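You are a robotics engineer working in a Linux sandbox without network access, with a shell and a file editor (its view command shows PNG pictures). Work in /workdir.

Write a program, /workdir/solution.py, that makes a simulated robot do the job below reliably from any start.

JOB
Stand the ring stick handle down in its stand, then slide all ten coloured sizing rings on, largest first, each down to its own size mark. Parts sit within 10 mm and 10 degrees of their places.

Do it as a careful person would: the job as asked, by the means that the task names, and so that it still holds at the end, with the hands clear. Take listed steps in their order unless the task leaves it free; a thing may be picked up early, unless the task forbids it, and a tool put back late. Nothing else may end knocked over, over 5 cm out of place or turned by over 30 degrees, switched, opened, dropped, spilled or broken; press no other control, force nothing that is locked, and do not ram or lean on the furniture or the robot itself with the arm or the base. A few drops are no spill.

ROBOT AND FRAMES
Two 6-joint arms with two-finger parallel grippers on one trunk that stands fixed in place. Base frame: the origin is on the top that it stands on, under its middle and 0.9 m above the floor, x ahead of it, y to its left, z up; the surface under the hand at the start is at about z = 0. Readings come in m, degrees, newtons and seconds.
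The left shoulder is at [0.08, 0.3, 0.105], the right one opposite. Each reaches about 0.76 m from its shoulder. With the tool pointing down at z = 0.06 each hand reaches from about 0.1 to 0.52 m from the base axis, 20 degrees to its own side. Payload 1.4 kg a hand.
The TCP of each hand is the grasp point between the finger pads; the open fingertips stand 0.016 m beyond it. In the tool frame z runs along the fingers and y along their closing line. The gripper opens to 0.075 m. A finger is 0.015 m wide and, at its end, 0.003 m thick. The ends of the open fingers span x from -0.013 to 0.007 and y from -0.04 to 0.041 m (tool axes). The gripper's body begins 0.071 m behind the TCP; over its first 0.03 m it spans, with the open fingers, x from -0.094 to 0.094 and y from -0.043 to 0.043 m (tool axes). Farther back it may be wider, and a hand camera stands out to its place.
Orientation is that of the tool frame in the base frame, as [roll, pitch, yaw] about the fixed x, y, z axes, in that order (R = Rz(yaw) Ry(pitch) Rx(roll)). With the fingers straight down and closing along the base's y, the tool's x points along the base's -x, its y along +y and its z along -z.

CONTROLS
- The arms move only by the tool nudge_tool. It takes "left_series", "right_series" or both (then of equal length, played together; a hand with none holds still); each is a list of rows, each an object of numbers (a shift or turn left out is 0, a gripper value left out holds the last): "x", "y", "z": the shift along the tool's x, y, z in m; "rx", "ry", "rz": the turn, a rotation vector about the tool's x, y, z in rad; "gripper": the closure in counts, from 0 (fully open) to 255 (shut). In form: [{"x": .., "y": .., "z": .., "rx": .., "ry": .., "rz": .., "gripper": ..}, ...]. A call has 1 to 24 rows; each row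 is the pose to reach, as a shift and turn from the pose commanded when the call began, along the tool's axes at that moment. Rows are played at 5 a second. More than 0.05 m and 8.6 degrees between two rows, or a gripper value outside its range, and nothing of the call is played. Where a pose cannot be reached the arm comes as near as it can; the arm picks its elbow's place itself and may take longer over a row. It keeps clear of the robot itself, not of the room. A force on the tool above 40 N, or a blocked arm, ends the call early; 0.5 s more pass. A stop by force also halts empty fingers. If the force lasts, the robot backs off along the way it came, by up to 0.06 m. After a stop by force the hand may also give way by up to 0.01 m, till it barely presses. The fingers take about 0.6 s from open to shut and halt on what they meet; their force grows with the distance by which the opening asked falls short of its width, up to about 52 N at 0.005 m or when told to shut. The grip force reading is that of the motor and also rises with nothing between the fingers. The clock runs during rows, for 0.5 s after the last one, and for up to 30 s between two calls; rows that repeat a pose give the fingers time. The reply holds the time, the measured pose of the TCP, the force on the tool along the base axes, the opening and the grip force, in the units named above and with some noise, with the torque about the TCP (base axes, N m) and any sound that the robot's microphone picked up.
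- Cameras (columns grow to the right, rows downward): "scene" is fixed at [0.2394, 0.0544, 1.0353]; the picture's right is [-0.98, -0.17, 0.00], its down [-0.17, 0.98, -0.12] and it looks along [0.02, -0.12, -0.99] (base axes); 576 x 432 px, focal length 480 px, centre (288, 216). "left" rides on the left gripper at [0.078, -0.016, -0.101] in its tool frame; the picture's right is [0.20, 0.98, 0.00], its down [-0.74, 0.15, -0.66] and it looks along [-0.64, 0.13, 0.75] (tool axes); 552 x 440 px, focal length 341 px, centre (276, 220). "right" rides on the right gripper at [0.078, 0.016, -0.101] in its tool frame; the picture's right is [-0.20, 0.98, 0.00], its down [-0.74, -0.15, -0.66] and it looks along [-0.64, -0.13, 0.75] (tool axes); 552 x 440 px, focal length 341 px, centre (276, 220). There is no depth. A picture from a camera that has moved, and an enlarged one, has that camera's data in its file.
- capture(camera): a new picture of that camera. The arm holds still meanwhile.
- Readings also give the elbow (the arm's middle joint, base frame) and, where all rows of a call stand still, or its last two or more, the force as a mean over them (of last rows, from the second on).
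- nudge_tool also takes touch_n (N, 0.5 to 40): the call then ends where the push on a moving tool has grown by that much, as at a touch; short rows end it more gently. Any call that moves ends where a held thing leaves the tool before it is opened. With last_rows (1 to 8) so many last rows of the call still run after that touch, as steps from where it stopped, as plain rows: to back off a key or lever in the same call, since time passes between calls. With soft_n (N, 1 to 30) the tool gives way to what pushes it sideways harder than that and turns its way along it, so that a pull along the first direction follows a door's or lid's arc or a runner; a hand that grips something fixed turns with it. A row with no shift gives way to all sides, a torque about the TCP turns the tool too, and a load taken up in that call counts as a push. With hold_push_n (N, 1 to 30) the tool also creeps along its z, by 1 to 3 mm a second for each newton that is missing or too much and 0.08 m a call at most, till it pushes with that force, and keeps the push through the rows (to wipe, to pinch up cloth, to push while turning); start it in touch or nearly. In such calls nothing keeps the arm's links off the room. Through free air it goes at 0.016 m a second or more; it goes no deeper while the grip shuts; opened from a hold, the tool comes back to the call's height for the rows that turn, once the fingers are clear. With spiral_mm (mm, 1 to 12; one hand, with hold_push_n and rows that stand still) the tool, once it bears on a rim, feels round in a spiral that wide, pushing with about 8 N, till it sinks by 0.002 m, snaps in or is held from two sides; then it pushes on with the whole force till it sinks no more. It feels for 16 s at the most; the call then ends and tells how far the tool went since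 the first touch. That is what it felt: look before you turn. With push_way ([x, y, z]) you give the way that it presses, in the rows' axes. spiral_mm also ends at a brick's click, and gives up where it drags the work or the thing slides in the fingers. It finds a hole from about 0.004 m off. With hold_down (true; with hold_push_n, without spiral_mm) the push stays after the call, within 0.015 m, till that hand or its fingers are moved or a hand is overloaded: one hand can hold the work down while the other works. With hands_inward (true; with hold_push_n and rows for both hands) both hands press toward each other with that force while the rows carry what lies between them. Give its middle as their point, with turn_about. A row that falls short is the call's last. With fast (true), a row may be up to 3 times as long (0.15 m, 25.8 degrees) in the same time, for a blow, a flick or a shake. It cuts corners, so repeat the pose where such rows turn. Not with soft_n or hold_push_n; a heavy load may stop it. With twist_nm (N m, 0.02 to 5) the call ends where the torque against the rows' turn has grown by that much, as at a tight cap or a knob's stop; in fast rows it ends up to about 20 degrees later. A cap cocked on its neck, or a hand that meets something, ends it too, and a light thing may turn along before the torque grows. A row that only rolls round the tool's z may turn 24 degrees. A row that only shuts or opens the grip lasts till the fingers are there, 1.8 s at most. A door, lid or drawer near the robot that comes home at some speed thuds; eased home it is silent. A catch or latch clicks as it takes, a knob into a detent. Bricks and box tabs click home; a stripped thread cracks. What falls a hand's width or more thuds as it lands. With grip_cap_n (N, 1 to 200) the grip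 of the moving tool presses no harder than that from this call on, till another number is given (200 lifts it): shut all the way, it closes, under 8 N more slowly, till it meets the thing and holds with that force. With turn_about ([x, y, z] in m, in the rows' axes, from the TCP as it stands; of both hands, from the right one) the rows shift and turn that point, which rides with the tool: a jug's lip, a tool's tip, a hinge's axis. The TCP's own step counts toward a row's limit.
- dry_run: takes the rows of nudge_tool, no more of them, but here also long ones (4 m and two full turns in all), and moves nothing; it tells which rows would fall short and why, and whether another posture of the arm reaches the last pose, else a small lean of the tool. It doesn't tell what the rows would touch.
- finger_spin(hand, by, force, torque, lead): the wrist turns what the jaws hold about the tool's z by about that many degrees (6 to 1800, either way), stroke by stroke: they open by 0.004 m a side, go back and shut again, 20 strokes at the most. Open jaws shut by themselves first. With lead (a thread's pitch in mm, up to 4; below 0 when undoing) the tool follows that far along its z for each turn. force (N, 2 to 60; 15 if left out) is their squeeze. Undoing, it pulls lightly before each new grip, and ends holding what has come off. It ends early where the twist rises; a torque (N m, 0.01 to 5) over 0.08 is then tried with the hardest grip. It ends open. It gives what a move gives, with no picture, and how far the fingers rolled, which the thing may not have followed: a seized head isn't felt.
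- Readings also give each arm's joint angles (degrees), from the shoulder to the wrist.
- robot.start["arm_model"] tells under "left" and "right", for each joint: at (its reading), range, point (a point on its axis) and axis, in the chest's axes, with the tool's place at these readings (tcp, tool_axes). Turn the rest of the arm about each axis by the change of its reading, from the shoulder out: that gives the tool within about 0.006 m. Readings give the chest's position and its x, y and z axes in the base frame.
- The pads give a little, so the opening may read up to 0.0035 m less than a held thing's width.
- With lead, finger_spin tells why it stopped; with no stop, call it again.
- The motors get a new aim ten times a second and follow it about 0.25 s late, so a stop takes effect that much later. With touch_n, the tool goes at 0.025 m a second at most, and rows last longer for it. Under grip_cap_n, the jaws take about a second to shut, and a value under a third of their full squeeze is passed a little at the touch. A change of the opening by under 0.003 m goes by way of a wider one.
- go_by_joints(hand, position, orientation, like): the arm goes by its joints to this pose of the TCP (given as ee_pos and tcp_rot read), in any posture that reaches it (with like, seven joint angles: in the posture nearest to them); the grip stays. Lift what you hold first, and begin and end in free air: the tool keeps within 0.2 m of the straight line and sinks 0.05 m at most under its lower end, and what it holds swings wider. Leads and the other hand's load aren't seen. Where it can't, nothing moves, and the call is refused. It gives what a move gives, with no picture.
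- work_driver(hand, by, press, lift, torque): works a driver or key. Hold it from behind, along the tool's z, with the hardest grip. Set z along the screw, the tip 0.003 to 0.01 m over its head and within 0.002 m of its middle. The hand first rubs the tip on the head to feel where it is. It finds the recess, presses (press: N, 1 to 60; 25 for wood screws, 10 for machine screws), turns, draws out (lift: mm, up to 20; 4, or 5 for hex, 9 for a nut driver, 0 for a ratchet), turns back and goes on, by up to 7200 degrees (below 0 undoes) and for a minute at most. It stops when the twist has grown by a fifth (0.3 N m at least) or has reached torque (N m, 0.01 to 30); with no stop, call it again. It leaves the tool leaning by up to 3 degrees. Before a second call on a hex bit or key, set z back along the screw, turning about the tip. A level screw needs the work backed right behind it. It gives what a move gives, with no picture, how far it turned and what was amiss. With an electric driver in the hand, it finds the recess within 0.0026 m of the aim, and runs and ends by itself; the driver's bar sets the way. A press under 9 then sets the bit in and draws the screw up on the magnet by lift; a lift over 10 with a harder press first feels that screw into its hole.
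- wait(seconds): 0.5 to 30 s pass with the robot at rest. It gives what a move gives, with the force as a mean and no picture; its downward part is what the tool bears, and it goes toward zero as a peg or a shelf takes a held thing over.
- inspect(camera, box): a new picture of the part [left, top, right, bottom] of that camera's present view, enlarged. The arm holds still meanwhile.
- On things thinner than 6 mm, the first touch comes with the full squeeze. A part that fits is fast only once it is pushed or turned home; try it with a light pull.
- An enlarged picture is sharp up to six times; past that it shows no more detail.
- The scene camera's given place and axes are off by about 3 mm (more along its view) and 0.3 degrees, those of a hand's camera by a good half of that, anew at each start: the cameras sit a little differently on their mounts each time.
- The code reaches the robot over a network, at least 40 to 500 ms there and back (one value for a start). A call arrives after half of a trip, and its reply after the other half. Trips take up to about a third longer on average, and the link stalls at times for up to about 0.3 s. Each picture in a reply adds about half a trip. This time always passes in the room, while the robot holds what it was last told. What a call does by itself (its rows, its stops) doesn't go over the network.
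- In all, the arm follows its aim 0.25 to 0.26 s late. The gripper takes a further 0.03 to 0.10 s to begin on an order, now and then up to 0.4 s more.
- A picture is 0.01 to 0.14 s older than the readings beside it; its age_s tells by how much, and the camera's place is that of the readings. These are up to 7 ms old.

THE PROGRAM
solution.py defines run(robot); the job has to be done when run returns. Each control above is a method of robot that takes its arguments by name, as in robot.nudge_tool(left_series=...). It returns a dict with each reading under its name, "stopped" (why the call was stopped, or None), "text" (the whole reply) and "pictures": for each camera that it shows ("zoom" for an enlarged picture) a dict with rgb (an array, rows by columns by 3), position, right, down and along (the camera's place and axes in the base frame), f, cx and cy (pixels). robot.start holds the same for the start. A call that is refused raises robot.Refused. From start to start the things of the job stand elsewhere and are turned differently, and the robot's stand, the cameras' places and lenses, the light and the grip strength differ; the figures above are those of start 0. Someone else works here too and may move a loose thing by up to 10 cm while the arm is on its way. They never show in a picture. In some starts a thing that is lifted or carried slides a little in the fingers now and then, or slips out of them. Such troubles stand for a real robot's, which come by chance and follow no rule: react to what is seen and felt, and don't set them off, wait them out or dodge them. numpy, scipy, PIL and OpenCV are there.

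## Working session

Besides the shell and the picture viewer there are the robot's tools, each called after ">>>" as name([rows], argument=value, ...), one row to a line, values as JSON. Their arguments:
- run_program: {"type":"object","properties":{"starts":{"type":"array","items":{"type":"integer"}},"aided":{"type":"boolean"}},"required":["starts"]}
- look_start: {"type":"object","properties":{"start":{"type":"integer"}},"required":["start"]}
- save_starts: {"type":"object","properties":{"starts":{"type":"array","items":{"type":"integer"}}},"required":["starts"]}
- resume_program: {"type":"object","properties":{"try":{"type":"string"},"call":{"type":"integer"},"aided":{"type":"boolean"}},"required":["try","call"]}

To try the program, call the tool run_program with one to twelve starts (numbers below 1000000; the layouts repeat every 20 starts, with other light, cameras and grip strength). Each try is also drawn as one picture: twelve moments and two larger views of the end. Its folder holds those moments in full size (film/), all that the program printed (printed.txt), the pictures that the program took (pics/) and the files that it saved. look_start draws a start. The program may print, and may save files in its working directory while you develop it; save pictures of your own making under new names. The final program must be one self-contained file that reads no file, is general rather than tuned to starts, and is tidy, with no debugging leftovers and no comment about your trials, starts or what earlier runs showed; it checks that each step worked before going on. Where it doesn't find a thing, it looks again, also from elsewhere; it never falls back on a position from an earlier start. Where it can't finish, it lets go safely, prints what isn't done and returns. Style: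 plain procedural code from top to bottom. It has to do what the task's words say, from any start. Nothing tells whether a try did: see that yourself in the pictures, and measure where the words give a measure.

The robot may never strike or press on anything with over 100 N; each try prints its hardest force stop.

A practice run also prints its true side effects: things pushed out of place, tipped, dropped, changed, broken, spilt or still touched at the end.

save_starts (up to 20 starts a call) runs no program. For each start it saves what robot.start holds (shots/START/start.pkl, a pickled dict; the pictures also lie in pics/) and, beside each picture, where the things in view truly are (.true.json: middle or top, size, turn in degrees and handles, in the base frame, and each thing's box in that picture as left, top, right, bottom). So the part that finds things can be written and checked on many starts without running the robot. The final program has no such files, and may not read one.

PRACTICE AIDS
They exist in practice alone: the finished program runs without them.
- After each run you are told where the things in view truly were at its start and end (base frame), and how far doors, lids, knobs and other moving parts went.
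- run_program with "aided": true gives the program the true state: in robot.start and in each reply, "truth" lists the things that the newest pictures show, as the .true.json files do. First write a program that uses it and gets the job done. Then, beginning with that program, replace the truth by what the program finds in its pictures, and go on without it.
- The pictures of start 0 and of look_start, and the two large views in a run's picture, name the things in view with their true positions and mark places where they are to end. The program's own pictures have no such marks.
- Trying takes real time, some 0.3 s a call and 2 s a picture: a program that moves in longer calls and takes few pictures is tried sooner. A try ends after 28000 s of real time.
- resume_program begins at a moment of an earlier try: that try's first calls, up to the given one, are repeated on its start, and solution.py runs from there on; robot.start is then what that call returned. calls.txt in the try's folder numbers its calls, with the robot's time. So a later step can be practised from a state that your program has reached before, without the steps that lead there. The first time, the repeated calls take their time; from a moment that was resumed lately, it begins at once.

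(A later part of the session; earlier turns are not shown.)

```bash
cd /workdir && cat src/p3_motion.py src/p4_look.py src/p4b_bench.py
```

```text
# ---------------------------------------------------------------- moving

def take_readings(job, reply):
    """Note both arms' readings; the finer one of the TCP makes up for the rounding of the joints'."""
    for arm in job.arms:
        plain = make_arm(arm.hand, arm.side)
        reading = np.array(reply[arm.hand + "_joint angles"], float)[[0, 1, 3, 4, 5, 6]]
        rest = reply[arm.hand + "_ee_pos"] - forward(plain, reading)[0]
        reading += np.clip(np.linalg.pinv(levers(plain, reading, np.zeros(3))) @ rest, -0.06, 0.06)
        arm.slack = np.clip(arm.slack + arm.reading - reading, -PLAY, PLAY)
        arm.reading, arm.width = reading, reply[arm.hand + "_width"]


def anchor(job, arm):
    """Command the pose that the arm is in, so that the rows to come start from a known one."""
    arm.command = arm.reading
    tcp, axes = forward(make_arm(arm.hand, arm.side), arm.reading)
    with warnings.catch_warnings():
        warnings.simplefilter("ignore")
        orientation = Rotation.from_matrix(axes).as_euler("xyz", degrees=True)
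    try:
        take_readings(job, job.robot.go_by_joints(hand=arm.hand, position=tcp.tolist(), orientation=orientation.tolist(),
                                                  like=np.insert(arm.reading, 2, 0).tolist()))
    except job.robot.Refused as refusal:
        print(f"The {arm.hand} arm goes on from its readings: {refusal}")


def play(job, arm, commands, pace=1.0):
    """Lead the motors through these angles; returns why the move was stopped, or None."""
    poses = [forward(arm, arm.command)]
    for start, end in zip([arm.command, *commands], commands):
        for count in range(1, 400):
            steps = [forward(arm, q) for q in np.linspace(start, end, count + 1)]
            if all(np.linalg.norm(a[0] - b[0]) < 0.045 * pace
                   and np.trace(a[1].T @ b[1]) > 1 + 2 * np.cos(0.14 * pace) for a, b in zip(steps, steps[1:])):
                break
        poses += steps[1:]
    arm.command = commands[-1]
    for part in np.array_split(np.arange(1, len(poses)), (len(poses) + 22) // 24):
        origin, frame = poses[part[0] - 1]
        rows = [[*(tcp - origin) @ frame, *Rotation.from_matrix(frame.T @ axes).as_rotvec()]
                for tcp, axes in poses[part[0]:part[-1] + 1]]
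        series = [dict(zip(("x", "y", "z", "rx", "ry", "rz"), map(float, row))) for row in rows]
        reply = job.robot.nudge_tool(**{arm.hand + "_series": series})
        take_readings(job, reply)
        if reply["stopped"]:
            break
    if reply["stopped"] or abs(arm.reading - arm.command).max() > 12:
        anchor(job, arm)
        return reply["stopped"] or "the arm did not follow"
    return None


def command_for(arm, q):
    return q - arm.offsets - arm.flex * weight_torque(arm, q) - SOFTNESS * weight_torque(arm, q, own=0.0)


def follow(job, arm, path, pace=1.0, free=True):
    """Take the joints along a path, leading each by as much as its friction holds it back.

    A move through free air also shows how well that lead fits. Returns whether the move ran to its end.
    """
    if any(q is None for q in path):
        return False
    start = angles(arm)
    stretch = [start, *path][-2] - path[-1]
    easing = [path[-1] + stretch * left / abs(stretch).max() for left in (6, 3.5, 2, 1, 0.4)
              if left < 0.8 * abs(stretch).max()]
    commands, last, way = [], start, np.zeros(6)
    for q in [*path[:-1], *easing, path[-1]]:
        moving = abs(q - last) > 0.08
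        way, last = np.where(moving, np.sign(q - last), way), np.where(moving, q, last)
        lead = way * (PLAY + friction(arm, q)) + np.sum(arm.trim * [1 - way, 1 + way], 0) / 2
        commands.append(command_for(arm, q) + lead)
    at_rest = command_for(arm, path[-1]) + arm.trim.mean(0)
    arm.urge = np.zeros((2, 6))
    if play(job, arm, commands + [commands[-1]] * 3 + [at_rest], pace):
        return False
    if free:
        short = 0.3 * (path[-1] - angles(arm)) * (abs(path[-1] - start) > 0.5)
        arm.trim = np.clip(arm.trim + np.array([way < 0, way > 0]) * short, -0.7, 0.7)
    return True


def relax(job, arm):
    """Stop pressing on what the tool touches."""
    play(job, arm, [arm.reading] * 2)


def set_fingers(job, arm, width, force=200):
    row = {"gripper": float(np.clip(255 * (1 - width / OPENING), 0, 255))}
    take_readings(job, job.robot.nudge_tool(**{arm.hand + "_series": [row] * 4}, grip_cap_n=force))


def straight(arm, q, tcp, axes, step=0.01):
    """Joint angles along the straight line from a posture to a pose, or None where it leaves the arm's reach."""
    start, first = forward(arm, q)
    swing = Rotation.from_matrix(axes @ first.T).as_rotvec()
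    count = int(max(np.linalg.norm(tcp - start), 0.15 * np.linalg.norm(swing)) / step) + 1
    path = [inverse(arm, start + share * (tcp - start), turn(share * swing) @ first)
            for share in np.linspace(0, 1, count + 1)[1:]]
    return path if min(map(joint_margin, path)) > 0 else None


def tool_point(arm, q, point):
    tcp, axes = forward(arm, q)
    return tcp + axes @ point


def height_of(arm, point):
    return tool_point(arm, angles(arm), point)[2]


def levers(arm, q, point):
    """How far a point of the tool moves for a degree of each joint; one column for each joint."""
    return 10 * np.column_stack([tool_point(arm, q + 0.1 * step, point) - tool_point(arm, q, point)
                                 for step in np.eye(6)])


def swung(arm, q, point, height, joint):
    """The posture in which a point of the tool has come to a height by the turn of one joint alone."""
    q = q.copy()
    for _ in range(3):
        q[joint] += (height - tool_point(arm, q, point)[2]) / levers(arm, q, point)[2, joint]
    return q


def swing(job, arm, point, height, joint, pace, free=True):
    return follow(job, arm, [swung(arm, angles(arm), point, height, joint)], pace, free)


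def tap(job, arm, change):
    """Move joints by parts of a degree, with a push too short to let them run on; learn how hard it must be."""
    change = np.clip(change, -0.7, 0.7) * (abs(change) > 0.05)
    before, way, ways = arm.reading, np.sign(change), np.array([change < 0, change > 0])
    at_rest = before - SOFTNESS * weight_torque(arm, angles(arm), own=0.0) + arm.trim.mean(0)
    push = 1.3 * way * friction(arm, before) + 2.5 * change + np.sum(arm.urge * ways, 0)
    play(job, arm, [at_rest, at_rest + push, at_rest])
    moved = arm.reading - before
    print('         tap',change.round(2),push.round(2),moved.round(2))  # DEBUG
    arm.urge = np.clip(arm.urge + ways * (1.5 * (change - moved) + 0.2 * way * (moved * way < 0.04)), -2.5, 2.5)


def line_up(job, arm, point, target, joint, tolerance):
    """Trim the posture till a swing of one joint will land a point of the tool on the target.

    Joints with friction start and stop at odd moments, so only one of them makes the last stretch.
    Returns whether the posture was good as it stood.
    """
    misses=[]  # DEBUG
    for trims in range(12):
        landed = swung(arm, angles(arm), point, target[2], joint)
        miss = target - tool_point(arm, landed, point)
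        misses.append(np.linalg.norm(miss))  # DEBUG
        if np.linalg.norm(miss) < (0.6 * tolerance if trims else tolerance):
            break
        far = np.linalg.norm(miss) > 0.003
        ease = np.array([1, 1, 1, 0.3, 0.3, 0.1] if far else [0.15, 0, 0, 1, 1, 0.7])
        ease[joint] = 30
        change = ease * (np.linalg.pinv(levers(arm, landed, point) * ease) @ miss)
        if height_of(arm, point) < target[2] + 0.003:
            swing(job, arm, point, target[2] + 0.011, joint, 0.3)
        elif far:
            follow(job, arm, [angles(arm) + change / max(abs(change).max() / 6, 1)])
        else:
            tap(job, arm, change * (np.arange(6) != joint))
    print('      line_up',np.round(np.array(misses)*1e3,1))  # DEBUG
    return trims == 0


def other_arm(job, arm):
    return job.arms[arm.hand == "left"]


def clearance(job, arm, q, stick=True):
    """The arm's least distance from the tall things about it, and its least height over the bench."""
    centres, radii = arm_balls(arm, q)
    other = other_arm(job, arm)
    posts = [(np.zeros(3), UP, 0.045), (*links(other, other.reading)[:2], 0.06)]
    posts += [(each.root - 0.1 * UP, each.root, 0.055) for each in job.arms]
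    if job.stand is not None:
        foot = job.stand - STAND_TOP * UP
        posts += [(foot, foot + 0.045 * UP, 0.025), (foot - 0.03 * UP, foot - 0.02 * UP, 0.055)]
    if job.tip is not None and stick:
        posts.append((job.stand, job.tip - 0.01 * UP, 0.014))
    others, sizes = arm_balls(other, other.reading)
    gaps = [gap_to_segment(centres, start, end) - radius for start, end, radius in posts]
    gaps.append((np.linalg.norm(centres[:, None] - others, axis=2) - sizes).min(1) - 0.02)
    return (np.min(gaps, 0) - radii).min(), (centres[:, 2] - radii).min()


def route(job, arm, start, goal):
    """Postures that lead from one to another clear of everything, or None."""
    need = np.min([clearance(job, arm, start), clearance(job, arm, goal), (0.035, 0.055)], 0) - 0.004

    def free(a, b):
        between = np.linspace(a, b, int(abs(b - a).max() / 3) + 3)[1:-1]
        return all(joint_margin(q) > 0 and (clearance(job, arm, q) >= need).all() for q in job.chance.permutation(between))

    options = [[goal]]
    for tucked in ([-25, 110, 70], [-25, 95, 80], [-42, 112, 80], [-15, 55, 85]):
        first, last = (np.concatenate([end[:1], tucked, end[4:]]) for end in (start, goal))
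        options += [[first, goal], [last, goal], [(first + last) / 2, goal], [first, last, goal]]
    for spread in np.linspace(5, 40, 150):
        options.append([*(np.linspace(start, goal, 4)[1:3] + job.chance.normal(0, spread, 6)), goal])
    for path in sorted(options, key=lambda p: np.linalg.norm(np.diff([start, *p], axis=0), axis=1).sum()):
        if all(joint_margin(q) > 3 for q in path[:-1]) and all(free(a, b) for a, b in zip([start, *path], path)):
            return path
    return None


def travel(job, arm, goal, pace=1.0):
    """Take the arm to a posture through free air; returns whether it got there."""
    path = route(job, arm, angles(arm), goal) if joint_margin(goal) > 0 else None
    if path is None: print('   no route',arm.hand,angles(arm).round(),goal)  # DEBUG
    return path is not None and follow(job, arm, path, pace) and abs(angles(arm) - goal).max() < 5


def park(job):
    """Take both arms out of the scene camera's view and clear of the work."""
    for arm in job.arms * 2:
        if abs(angles(arm) - PARKED).max() > 5:
            travel(job, arm, PARKED)
    return all(abs(angles(arm) - PARKED).max() < 5 for arm in job.arms)


def hold_point(axes, height):
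    """The point between the pads that is this high over the ground on which the leaning fingers stand."""
    steep = ramp(-axes[2, 0], 0.35, 0.0)
    return PAD_CORNER * [1 - steep, 1, 1] + height * axes[2]


def touch_down(job, arm, point, height):
    """Lower a point between the pads to a height, so that the fingertips stand on the ground."""
    swing(job, arm, point, height - 0.004, SHOULDER, 0.3, free=False)
    relax(job, arm)


def let_go(job, arm, width):
    arm.weight, arm.load = 0.0, np.zeros((0, 4))
    relax(job, arm)
    set_fingers(job, arm, width)


def back_away(job, arm, distance):
    """Draw the open hand level away from the stick."""
    tcp, axes = forward(arm, angles(arm))
    back = -unit(axes[:, 2] * [1, 1, 0])
    for share in (1, 0.75, 0.5, 0.3):
        path = straight(arm, angles(arm), tcp + share * distance * back, axes)
        if path is not None:
            return follow(job, arm, path, 0.5)
    return False


# ---------------------------------------------------------------- looking

def zoom_box(pic, point, size):
    """The part of a camera's view that shows a thing of this size round a point."""
    whole = np.array(pic["rgb"].shape[1::-1], float)
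    part = whole * np.clip(size * pic["f"] / max((point - pic["position"]) @ pic["along"], 0.05) / whole[1], 1 / 6, 1)
    corner = np.clip(project(pic, point) - part / 2, 0, whole - part)
    return [int(round(edge)) for edge in (*corner, *(corner + part))]


def hand_view(job, arm, q):
    return dict(job.robot.start["pictures"][arm.hand], **camera_pose(arm, q))


def look(job, arm, point=None, size=None):
    """A picture of a hand's camera with its calibrated place, enlarged round a point if one is given."""
    if point is None:
        pic = job.robot.capture(camera=arm.hand)["pictures"][arm.hand]
    else:
        box = zoom_box(hand_view(job, arm, angles(arm)), point, size)
        pic = job.robot.inspect(camera=arm.hand, box=box)["pictures"]["zoom"]
    return dict(balanced(pic), **camera_pose(arm, angles(arm)))


def from_above(job, point, size):
    """An enlarged picture of the scene camera round a point."""
    box = zoom_box(dict(job.robot.start["pictures"]["scene"], **scene_pose(job, job.scene_error)), point, size)
    return evened(dict(job.robot.inspect(camera="scene", box=box)["pictures"]["zoom"], **scene_pose(job, job.scene_error)))


def watch(job, worker, postures, point):
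    """Bring the idle hand's camera to where it sees a point from the side, clear of the working arm's postures."""
    arm, before = other_arm(job, worker), worker.reading
    centres, radii = arm_balls(worker, postures[0])
    beside = np.linalg.norm(centres - point, axis=1) > 0.06
    own_way = unit((point - camera_pose(worker, postures[0])["position"])[:2])
    options = []
    for q in job.chance.uniform([-40, -50, 30, -30, 50, -20], [110, 40, 150, 82, 130, 20], (6000, 6)):
        pic = hand_view(job, arm, q)
        way = point - pic["position"]
        if in_view(pic, point, 55) and project(pic, point)[1] < 0.6 * pic["cy"] and joint_margin(q) > 8:
            options.append((max(np.linalg.norm(way), 0.25) + 0.7 * abs(unit(way)[2] + 0.2)
                            + 0.5 * (unit(way[:2]) @ own_way) ** 2, q, pic["position"]))
    for _, q, eye in sorted(options, key=itemgetter(0)):
        room = []
        for worker.reading in postures:
            room.append(min(clearance(job, arm, q)))
        worker.reading = before
        in_sight = (gap_to_segment(centres, eye, point) - radii)[beside].min() > 0.005
        if min(room) > 0.06 and in_sight and travel(job, arm, q):
            return True
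    return False


def scene_pose(job, error):
    """The scene camera's place after a shift and a turn of the one that it is said to have."""
    given = job.robot.start["pictures"]["scene"]
    pose = {name: turn(np.radians(error[3:])) @ given[name] for name in ("right", "down", "along")}
    return dict(pose, position=given["position"] + error[:3])


def overview(job):
    """The whole bench from above, put together from enlarged pictures with their exposures evened out."""
    whole = job.robot.capture(camera="scene")["pictures"]["scene"]
    height, width = whole["rgb"].shape[:2]
    rows = []
    for top in range(0, height, height // 4):
        rows.append([])
        for left in range(0, width, width // 4):
            box = [left, top, left + width // 4, top + height // 4]
            tile = job.robot.inspect(camera="scene", box=box)["pictures"]["zoom"]["rgb"].astype(np.float32)
            small = cv2.resize(tile, None, fx=0.25, fy=0.25, interpolation=cv2.INTER_AREA)
            rows[-1].append(tile * np.median((whole["rgb"][top:box[3], left:box[2]] + 1.0) / (small + 1)))
    return evened(dict(scene_pose(job, job.scene_error), rgb=np.vstack([np.hstack(row) for row in rows]),
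                       f=4 * whole["f"], cx=4 * whole["cx"], cy=4 * whole["cy"]))


# ---------------------------------------------------------------- calibration

# How far each unknown may be off. An arm: six joint zeros, the give of five gears, the place and the tilt
# of its foot and the aim of its camera. The scene camera: its place and its aim.
ARM_DOUBT = np.array([0.7, 1, 1.5, 3, 2, 3, 0.04, 0.08, 0.15, 0.5, 0.7, 0.03, 0.03, 0.03, 0.5, 1, 0.2, 0.2, 0.2])
SCENE_DOUBT = np.array([0.003, 0.003, 0.006, 0.3, 0.3, 0.3])


def adjusted(arm, error):
    """A copy of the arm with these errors allowed for; its camera swings about the pads that it sees."""
    zeros, flex, shift, tilt, aim = np.split(error, [6, 11, 14, 16])
    arm, aim = copy(arm), turn(np.radians(aim))
    arm.offsets, arm.flex = arm.offsets + zeros, arm.flex + [0, *flex]
    arm.root, arm.base = arm.root + shift, turn(np.radians([*tilt, 0])) @ arm.base
    arm.lens, arm.mount = aim @ arm.lens, PAD_CORNER + aim @ (arm.mount - PAD_CORNER)
    return arm


def drift_at_home(arm):
    """How far the tool lies from where it is read in the middle of its range, where the readings are best."""
    true = forward(arm, HOME + arm.offsets + arm.flex * weight_torque(arm, HOME))[0]
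    return true - forward(make_arm(arm.hand, arm.side), HOME)[0]


def pad_corner_ray(pics, corner):
    """The sight line to the end of a finger pad, from pictures of it before different backgrounds."""
    red = cv2.GaussianBlur(np.max([pic["rgb"][..., 0] for pic in pics], 0), (0, 0), 1)
    labels = cv2.connectedComponents(np.uint8(red < np.percentile(red, [3, 60]).mean()))[1]
    on_finger = labels[-1][labels[-1] > 0]
    pixels = np.argwhere(labels == np.bincount(on_finger, minlength=1).argmax())[:, ::-1]
    inward = unit(project(pics[0], PAD_CORNER) - project(pics[0], corner))
    onward = np.sign(corner[1]) * np.array([-inward[1], inward[0]])
    return ray(pics[0], pixels[np.argsort(pixels @ (inward + 0.8 * onward))[-5:]].mean(0))


def find_mount(job, arm):
    """Find where the camera sits on the hand: where its sight lines to both open pads meet."""
    corners = [PAD_CORNER + [0, side * OPENING / 2, 0] for side in (-1, 1)]
    on_tool = dict(zip(("right", "down", "along"), arm.lens.T), position=arm.mount)
    boxes = [zoom_box(dict(job.robot.start["pictures"][arm.hand], **on_tool), corner, 0.03) for corner in corners]
    pics = [], []
    for bearing in (-40, -20, 0, 20):
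        travel(job, arm, np.array([bearing, -15, 95, 82, 90, 0.0]))
        for box, taken in zip(boxes, pics):
            pic = job.robot.inspect(camera=arm.hand, box=box)["pictures"]["zoom"]
            taken.append(dict(balanced(pic), **on_tool))
    flat = [np.eye(3) - np.outer(way, way) for way in map(pad_corner_ray, pics, corners)]
    mount = np.linalg.solve(sum(flat), sum(m @ corner for m, corner in zip(flat, corners)))
    print('mount',mount,flat[0]@(mount-corners[0]))  # DEBUG
    if np.linalg.norm(mount - arm.mount) < 0.012:
        arm.mount = mount


def landmarks(job, above):
    """The rings and the boards' labels as the scene camera shows them, for the hands' cameras to find."""
    marks = [SimpleNamespace(name=name, point=point, patch=None) for name, point in job.rings.items()]
    for point in (label for board in job.boards for label in board.labels):
        patch = top_view(above, box_around(point - 0.00025, 0.02), BOARD_TOP, 0.0005)[0][:80, :80]
        marks.append(SimpleNamespace(name=None, point=point, patch=cv2.resize(patch, (40, 40), interpolation=cv2.INTER_AREA)))
    return marks


def well_seen(pic, points):
    distance = np.linalg.norm(points - pic["position"], axis=-1)
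    return in_view(pic, points, 10) & (distance < 0.65) & (pic["position"][2] > 0.42 * distance)


def telling_postures(job, arm, marks, count):
    """Postures from which the landmarks tell the most about the arm's errors."""
    points = np.reshape([mark.point for mark in marks], (-1, 3))
    nudged = [adjusted(arm, error) for error in np.diag(ARM_DOUBT / 100)]
    options = []
    for q in job.chance.uniform([-35, -30, 30, 10, 50, -80], [80, 50, 120, 82, 130, 80], (4000, 6)):
        pic = hand_view(job, arm, q)
        seen = points[well_seen(pic, points) & (project(pic, points)[:, 1] < 0.95 * pic["cy"])]
        if len(options) < 150 and len(seen) >= 4 and min(clearance(job, arm, q)) > 0.08:
            pixels = [project(hand_view(job, a, q + a.offsets + a.flex * weight_torque(arm, q)), seen).ravel()
                      for a in [arm, *nudged]]
            slopes = 100 * (np.array(pixels[1:]) - pixels[0])
            options.append((q, slopes @ slopes.T))
    known, chosen = np.eye(len(ARM_DOUBT)), []
    while options and len(chosen) < count:
        q, told = options.pop(np.argmax([np.linalg.slogdet(known + told)[1] for _, told in options]))
        known, chosen = known + told, chosen + [q]
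    return sorted(chosen, key=lambda q: q[5])


def sightings(pic, marks, reach):
    """Indices of the landmarks found within so many pixels of their expected places, and their pixels."""
    found = []
    for index, mark in enumerate(marks):
        if not well_seen(pic, mark.point):
            continue
        if mark.name is None:
            span = 1.2 * reach / pic["f"] * np.linalg.norm(mark.point - pic["position"])
            pixel, score = match_label(pic, mark.patch, mark.point, round(span, 3))
            sure = score > 0.75
        else:
            pixel, score = match_ring(pic, mark.name, mark.point, reach)
            sure = score > 0.3 and (mark.name in HUES or reach < 10)
        if sure:
            found.append((index, *pixel))
    found = np.reshape(found, (-1, 3))
    return found[:, 0].astype(int), found[:, 1:]


def fit_errors(job, above, marks, views):
    """The errors of both arms and of the scene camera that make all pictures agree."""
    doubt = np.concatenate([ARM_DOUBT, ARM_DOUBT, SCENE_DOUBT])
    points = np.array([mark.point for mark in marks])
    from_above = project(above, points)

    def unpack(unknowns):
        left, right, scene = np.split(unknowns * doubt, [len(ARM_DOUBT), 2 * len(ARM_DOUBT)])
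        pic = dict(above, **scene_pose(job, job.scene_error + scene))
        rays = ray(pic, from_above)
        places = pic["position"] + rays * (points[:, 2:] - pic["position"][2]) / rays[:, 2:]
        arms = [adjusted(view.arm, left if view.arm.hand == "left" else right) for view in views]
        pics = [dict(view.pic, **camera_pose(arm, angles(arm))) for view, arm in zip(views, arms)]
        return (left, right, scene), places, pics

    def misfit(unknowns, found, scatter):
        errors, places, pics = unpack(unknowns)
        drifts = [drift_at_home(adjusted(arm, error)) / 0.004 for arm, error in zip(job.arms, errors)]
        off = np.concatenate([(project(pic, places[which]) - pixels).ravel()
                              for pic, (which, pixels) in zip(pics, found)])
        return np.concatenate([off / scatter / (1 + (off / scatter) ** 2) ** 0.25, unknowns, *drifts])

    unknowns = np.zeros(len(doubt))
    for reach, scatter in ((50, 4), (20, 1), (8, 0.5)):
        _, places, pics = unpack(unknowns)
        for mark, place in zip(marks, places):
            mark.point = place
        found = [sightings(pic, marks, reach) for pic in pics]
        unknowns = least_squares(misfit, unknowns, args=(found, scatter), max_nfev=12).x
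    errors, places, pics = unpack(unknowns)
    if len(sys.argv)>1 and 'runs' in sys.argv[1]: [print(v.arm.hand[0],v.arm.reading.round(),' '.join('%s(%.1f,%.1f)'%((marks[i].name or 'L')[:2],*(p-project(pic,places[i]))) for i,p in zip(w,px))) for v,pic,(w,px) in zip(views,pics,found)]  # DEBUG
    agreeing = [(np.linalg.norm(project(pic, places[which]) - pixels, axis=1) < 1.5).sum()
                for pic, (which, pixels) in zip(pics, found)]
    return errors, np.array(agreeing)


def calibrate(job, above):
    """Find the errors of both arms from what their cameras see of the bench; returns whether it all agrees."""
    marks, views = landmarks(job, above), []
    for _ in range(3):
        for arm in job.arms:
            find_mount(job, arm)
            for q in telling_postures(job, arm, marks, 14):
                if travel(job, arm, q):
                    views.append(SimpleNamespace(arm=copy(arm), pic=look(job, arm)))
            park(job)
        if not views:
            break
        errors, agreeing = fit_errors(job, above, [copy(mark) for mark in marks], views)
        print('cal',agreeing,*errors,sep='\n')  # DEBUG
        if all(agreeing @ [view.arm.hand == arm.hand for view in views] >= 20 for arm in job.arms):
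            for arm, error in zip(job.arms, errors):
                vars(arm).update(vars(adjusted(arm, error)))
            job.scene_error = job.scene_error + errors[2]
            return True
    return False


# ---------------------------------------------------------------- what lies where

def survey(job, above, close_ups=()):
    """Note where everything lies, going by the picture that shows it best; returns each thing's score."""
    job.boards, job.rings, scores = find_boards(above), {}, dict.fromkeys([*job.loose, "stand", "stick"], FOUND)
    for pic in (above, *close_ups):
        for name, (top, score) in find_rings(pic, BENCH, job.loose).items():
            if score > scores[name]:
                job.rings[name], scores[name] = resting_place(pic, job.boards, top), score
        if job.tip is None:
            stand, score = find_stand(pic, BENCH)
            if score > scores["stand"]:
                job.stand, scores["stand"] = stand, score
            *stick, score = find_lying_stick(pic, BENCH)
            if score > scores["stick"]:
                job.stick, scores["stick"] = stick, score
    known = [(ring, ring + UP, 0.02) for ring in job.rings.values()]
    if job.stand is not None:
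        known.append((job.stand, job.stand - UP, 0.07))
    if job.tip is not None:
        known.append((job.stand * [1, 1, 0], at_height(above, job.tip, 0), 0.03))
    elif scores["stick"] > FOUND:
        known.append((job.stick[0], job.stick[0] + STICK_LENGTH * job.stick[1], 0.028))
    job.clutter = cKDTree(find_clutter(above, job.boards, known))
    print('survey',job.robot.n,len(job.boards),{k:round(float(v),2) for k,v in scores.items()})  # DEBUG
    return scores


def look_round(job):
    """Steep views of the bench from both hands, for what the scene camera doesn't show."""
    pics = []
    for arm in job.arms:
        for bends, way in (([-38, 112, 85], 1), ([8, 68, 85], -1)):
            for bearing in range(-90, 91, 30)[::way]:
                q = np.array([bearing, *bends, 90, 0.0])
                if min(clearance(job, arm, q)) > 0.03 and travel(job, arm, q):
                    pic = job.robot.capture(camera=arm.hand)["pictures"][arm.hand]
                    pics.append(evened(dict(pic, rgb=pic["rgb"][:int(pic["cy"])], **camera_pose(arm, angles(arm)))))
                    keep(job,'round',pics[-1])  # DEBUG
        park(job)
    return pics


def search(job, *names):
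    """Look over the bench for these things: from above and, where that leaves a doubt, from the hands."""
    park(job)
    above = overview(job)
    keep(job,'above',above)  # DEBUG
    scores = survey(job, above)
    if min(scores[name] for name in names) < SURE:
        scores = survey(job, above, look_round(job))
    return min(scores[name] for name in names) > FOUND


def locate_ring(job, name):
    """Check that a ring lies where it was last seen, or else search for it."""
    if name in job.rings:
        pic = from_above(job, job.rings[name], 0.22)
        top, score = find_rings(pic, box_around(job.rings[name], 0.04), [name])[name]
        print('ring',name,round(score,2),(resting_place(pic,job.boards,top)-job.rings[name])*1e3)  # DEBUG
        if score > SURE and np.linalg.norm(top - job.rings[name]) < 0.012:
            job.rings[name] = resting_place(pic, job.boards, top)
            return True
    return search(job, name)


def locate_tip(job):
    """Check from above that the stick stands upright in its stand, and note where its tip is."""
    for anew in (False, True):
        stand = find_stand(overview(job), BENCH)[0] if anew else job.stand
        expected = stand + (TIP_HEIGHT - STAND_TOP) * UP
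        pic = from_above(job, expected, 0.08)
        tip, score = find_tip(pic, expected, 0.03)
        keep(job,'tipscene',pic,fit=tip);print('tip',round(score,2),(tip-expected)*1e3)  # DEBUG
        if score > SURE:
            job.tip, job.stand = tip, stand + tip - expected
            return True
    return False


def room_at(job, points):
    """How far points of the bench are from the nearest thing on it; zero where the scene camera doesn't see them."""
    room = [job.clutter.query(points)[0], beyond_boards(job.boards, points) + 0.01,
            np.linalg.norm(points - job.stand, axis=1) - 0.08]
    room += [np.linalg.norm(points - ring, axis=1) for ring in job.rings.values()]
    return np.min(room, 0) * in_view(job.robot.start["pictures"]["scene"], points, 25)


def free_spots(job, near, height):
    """Points at a height over bare places of the bench, the nearest first."""
    spots = np.mgrid[0.2:0.52:0.03, -0.6:0.61:0.03, height:1].reshape(3, -1).T
    spots = spots[room_at(job, spots) > 0.045]
    return spots[np.argsort(np.linalg.norm(spots - near, axis=1))]
```

```bash
cd /workdir && cat src/p5_stick.py
```

```text
# ---------------------------------------------------------------- the stick

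def stick_grasps(job, tip, axis):
    """Ways to take the lying stick at its balance point, with the camera over its tip or over its handle."""
    grasps = []
    for arm in job.arms:
        for about, tilt in ((0, 15), (0, 25), (0, 32), (0, 38), (180, 0), (180, 15)):
            axes = leaning(np.degrees(np.arctan2(axis[1], axis[0])) + about, tilt)
            point = tip + STICK_BALANCE * axis
            hold = hold_point(axes, point[2])
            q = inverse(arm, point - axes @ hold, axes)
            if joint_margin(q) > 3 and clearance(job, arm, q)[0] > 0:
                grasps.append(SimpleNamespace(arm=arm, q=q, hold=hold, way=axis @ axes, tilt=tilt, hole=job.stand))
    return grasps


def handle_end(grasp):
    return grasp.hold + (STICK_LENGTH - STICK_BALANCE) * grasp.way


def upright_posture(job, grasp, axes, height):
    """The posture, with the tool turned about so, that has the handle's end this high over the stand's hole.

    The loaded wrist bends a little, so its camera sees the hole aside; the stick is leant to make up for that.
    """
    up = unit(job.stand + 0.16 * UP - grasp.hole)
    axes = onto(axes @ grasp.way, -up) @ axes
    return inverse(grasp.arm, grasp.hole + height * up - axes @ handle_end(grasp), axes)


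def plan_stick(job, tip, axis):
    """The grasp and the tool's axes over the stand that leave the joints the most room.

    The axes are None where the grasp only serves to move the stick to a better place.
    """
    plans = [(-np.inf, None, None)]
    for grasp in stick_grasps(job, tip, axis):
        plans.append((joint_margin(grasp.q) - 200, grasp, None))
        for heading in range(0, 360, 5):
            axes = rot("z", heading) @ onto(grasp.way, -UP)
            postures = [upright_posture(job, grasp, axes, height) for height in (0.035, -0.055)]
            room = min(map(joint_margin, [grasp.q, *postures]))
            if (room > 2 and clearance(job, grasp.arm, postures[1])[0] > 0.005
                    and in_view(hand_view(job, grasp.arm, postures[0]), job.stand, 20)):
                plans.append((room - 0.7 * max(grasp.tilt - 32, 0), grasp, axes))
    return max(plans, key=itemgetter(0))[1:]


def holds_stick(arm):
    return 0.012 < arm.width < 0.028


def take_stick(job, grasp):
    """Go over the stick, check that it is still there, take it and lift it."""
    arm, (tip, axis) = grasp.arm, job.stick
    point, end = tip + STICK_BALANCE * axis, tip + STICK_LENGTH * axis
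    if not travel(job, arm, swung(arm, grasp.q, grasp.hold, 0.05, SHOULDER)):
        return False
    pic = look(job, arm, end - 0.04 * axis, 0.09)
    seen, _, score = fit_outline(pic, partial(handle_lines, side=arm.side), end, [axis], 0.008, 0.01)
    shift = halfway_in_depth(pic, seen, end) - end
    keep(job,'collar',pic,stick=(tip,axis));print('   collar',job.robot.n,round(score,2),shift*1e3)  # DEBUG
    if score < 0.45:
        return False
    line_up(job, arm, grasp.hold, point + shift, SHOULDER, 0.002)
    touch_down(job, arm, grasp.hold, point[2] + min(shift[2], 0))
    set_fingers(job, arm, 0)
    if not holds_stick(arm):
        set_fingers(job, arm, STICK_OPENING)
    else:
        grasp.way = axis @ forward(arm, angles(arm))[1]
        arm.weight = STICK_WEIGHT
        arm.load = np.array([[*(grasp.hold + (from_tip - STICK_BALANCE) * grasp.way), 0.014]
                             for from_tip in np.linspace(0.01, 0.278, 13)])
    swing(job, arm, grasp.hold, 0.1, SHOULDER, 0.4)
    return holds_stick(arm)


def sight_handle(job, grasp, reach):
    """Look along the held stick for where it lies in the hand and where the stand's hole is."""
    arm = grasp.arm
    tcp, axes = forward(arm, angles(arm))
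    end, way = tcp + axes @ handle_end(grasp), axes @ grasp.way
    pic = look(job, arm, end, 0.09)
    leans = [axes @ rot("y", pitch) @ grasp.way for pitch in np.linspace(-500, 500, 7) * reach]
    fits = [fit_outline(pic, partial(handle_lines, side=arm.side), end + slid * way, leans, reach, 0.02)
            for slid in np.linspace(-1, 2, 4) * reach]
    e0,w0=end,way  # DEBUG
    end, way, end_score = max(fits, key=itemgetter(2))
    bright = dict(pic, rgb=3 * pic["rgb"])
    hole, _, hole_score = fit_outline(bright, partial(mouth_lines, side=arm.side), grasp.hole, [UP], reach, 0.01)
    keep(job,'handle',pic,end=e0,way=w0,hole=grasp.hole,fit=(end,way,hole));print('   handle',job.robot.n,np.round([end_score,hole_score],2),((end-e0)*1e3).round(1),angle_between(way,w0).round(1),((at_height(pic,hole,grasp.hole[2])-job.stand)*1e3).round(1),TRUTH.get('ring stick',{}).get('foot_top_z'),end[2].round(3))  # DEBUG
    if end_score > 0.45:
        grasp.way = way @ axes
        grasp.hold = (end - tcp) @ axes - (STICK_LENGTH - STICK_BALANCE) * grasp.way
    if hole_score > 0.42:
        grasp.hole = at_height(pic, hole, grasp.hole[2])
    return end_score > 0.45 and hole_score > 0.42 and holds_stick(arm)


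def aim_handle(job, grasp, axes):
    """Bring the handle's end close over the hole; returns whether both are seen."""
    follow(job, grasp.arm, [upright_posture(job, grasp, axes, 0.026)], 0.3)
    if not sight_handle(job, grasp, 0.012):
        return False
    follow(job, grasp.arm, [upright_posture(job, grasp, axes, 0.013)], 0.3)
    for _ in range(5):
        if not sight_handle(job, grasp, 0.004):
            return False
        if line_up(job, grasp.arm, handle_end(grasp), grasp.hole, SHOULDER, 0.0008):
            break
    return True


def sink_handle(job, grasp):
    """Lower the stick step by step for as long as it follows; returns how far below the rim its end got."""
    arm, end = grasp.arm, handle_end(grasp)
    swing(job, arm, end, grasp.hole[2] - 0.01, SHOULDER, 0.08, free=False)
    axes = forward(arm, angles(arm))[1]
    for depth in (0.017, 0.026, 0.04, HOLE_DEPTH + 0.01):
        follow(job, arm, [upright_posture(job, grasp, axes, -depth)], 0.1, free=False)
        print('   sink',depth,(tool_point(arm, angles(arm), end)-grasp.hole)*1e3)  # DEBUG
        if height_of(arm, end) > grasp.hole[2] - 0.6 * depth + 0.001:
            break
    return grasp.hole[2] - height_of(arm, end)


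def lower_into_stand(job, grasp, axes):
    """Set the handle into the hole; where it meets the rim instead, note the rim's height and aim again."""
    if not travel(job, grasp.arm, upright_posture(job, grasp, axes, 0.035), 0.6):
        return False
    for _ in range(8):
        if not holds_stick(grasp.arm):
            break
        if aim_handle(job, grasp, axes):
            depth = sink_handle(job, grasp)
            if depth > 0.7 * HOLE_DEPTH:
                return True
            if depth < 0.012:
                grasp.hole = grasp.hole - (depth - 0.0015) * UP
            follow(job, grasp.arm, [upright_posture(job, grasp, axes, height) for height in (0.01, 0.035)], 0.2, free=False)
    return False


def lay_stick_down(job, grasp):
    """Lay the held stick on a bare stretch of the bench, if possible one from which a hand can stand it up."""
    arm, (tip, axis) = grasp.arm, job.stick
    point, taken = tip + STICK_BALANCE * axis, forward(arm, grasp.q)[1]
    taken = onto(taken @ grasp.way, axis) @ taken
    turns = [rot("z", degrees) for degrees in sorted(range(-165, 181, 15), key=abs)]
    for spot, about in [*product(free_spots(job, point, point[2]), turns), (point, turns[0])]:
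        axes, ends = about @ taken, spot + np.outer([-STICK_BALANCE, STICK_LENGTH - STICK_BALANCE], about @ axis)
        q = inverse(arm, spot - axes @ grasp.hold, axes)
        suits = (joint_margin(q) > 8 and room_at(job, np.linspace(*ends, 20)).min() > 0.04
                 and plan_stick(job, ends[0], about @ axis)[1] is not None)
        if (suits or spot is point) and q is not None and travel(job, arm, swung(arm, q, grasp.hold, 0.07, SHOULDER), 0.6):
            print('   lay stick',spot,about@axis)  # DEBUG
            touch_down(job, arm, grasp.hold, spot[2])
            let_go(job, arm, STICK_OPENING)
            swing(job, arm, grasp.hold, 0.06, SHOULDER, 0.4)
            return


def stand_stick(job):
    """Get the stick into its stand, handle down."""
    for _ in range(6):
        if not search(job, "stand", "stick"):
            break
        for arm in job.arms:
            set_fingers(job, arm, STICK_OPENING)
        grasp, axes = plan_stick(job, *job.stick)
        if grasp is None:
            break
        print('== stick',job.robot.n,grasp.arm.hand,grasp.tilt,grasp.q.round(),axes is not None)  # DEBUG
        if take_stick(job, grasp) and axes is not None and lower_into_stand(job, grasp, axes):
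            let_go(job, grasp.arm, 0.055)
            back_away(job, grasp.arm, 0.07)
        elif holds_stick(grasp.arm):
            lay_stick_down(job, grasp)
        else:
            let_go(job, grasp.arm, STICK_OPENING)
        job.tip = job.stand + (TIP_HEIGHT - STAND_TOP) * UP
        if holds_stick(grasp.arm) or not park(job):
            break
        if locate_tip(job):
            return True
        job.tip = None
    return False
```

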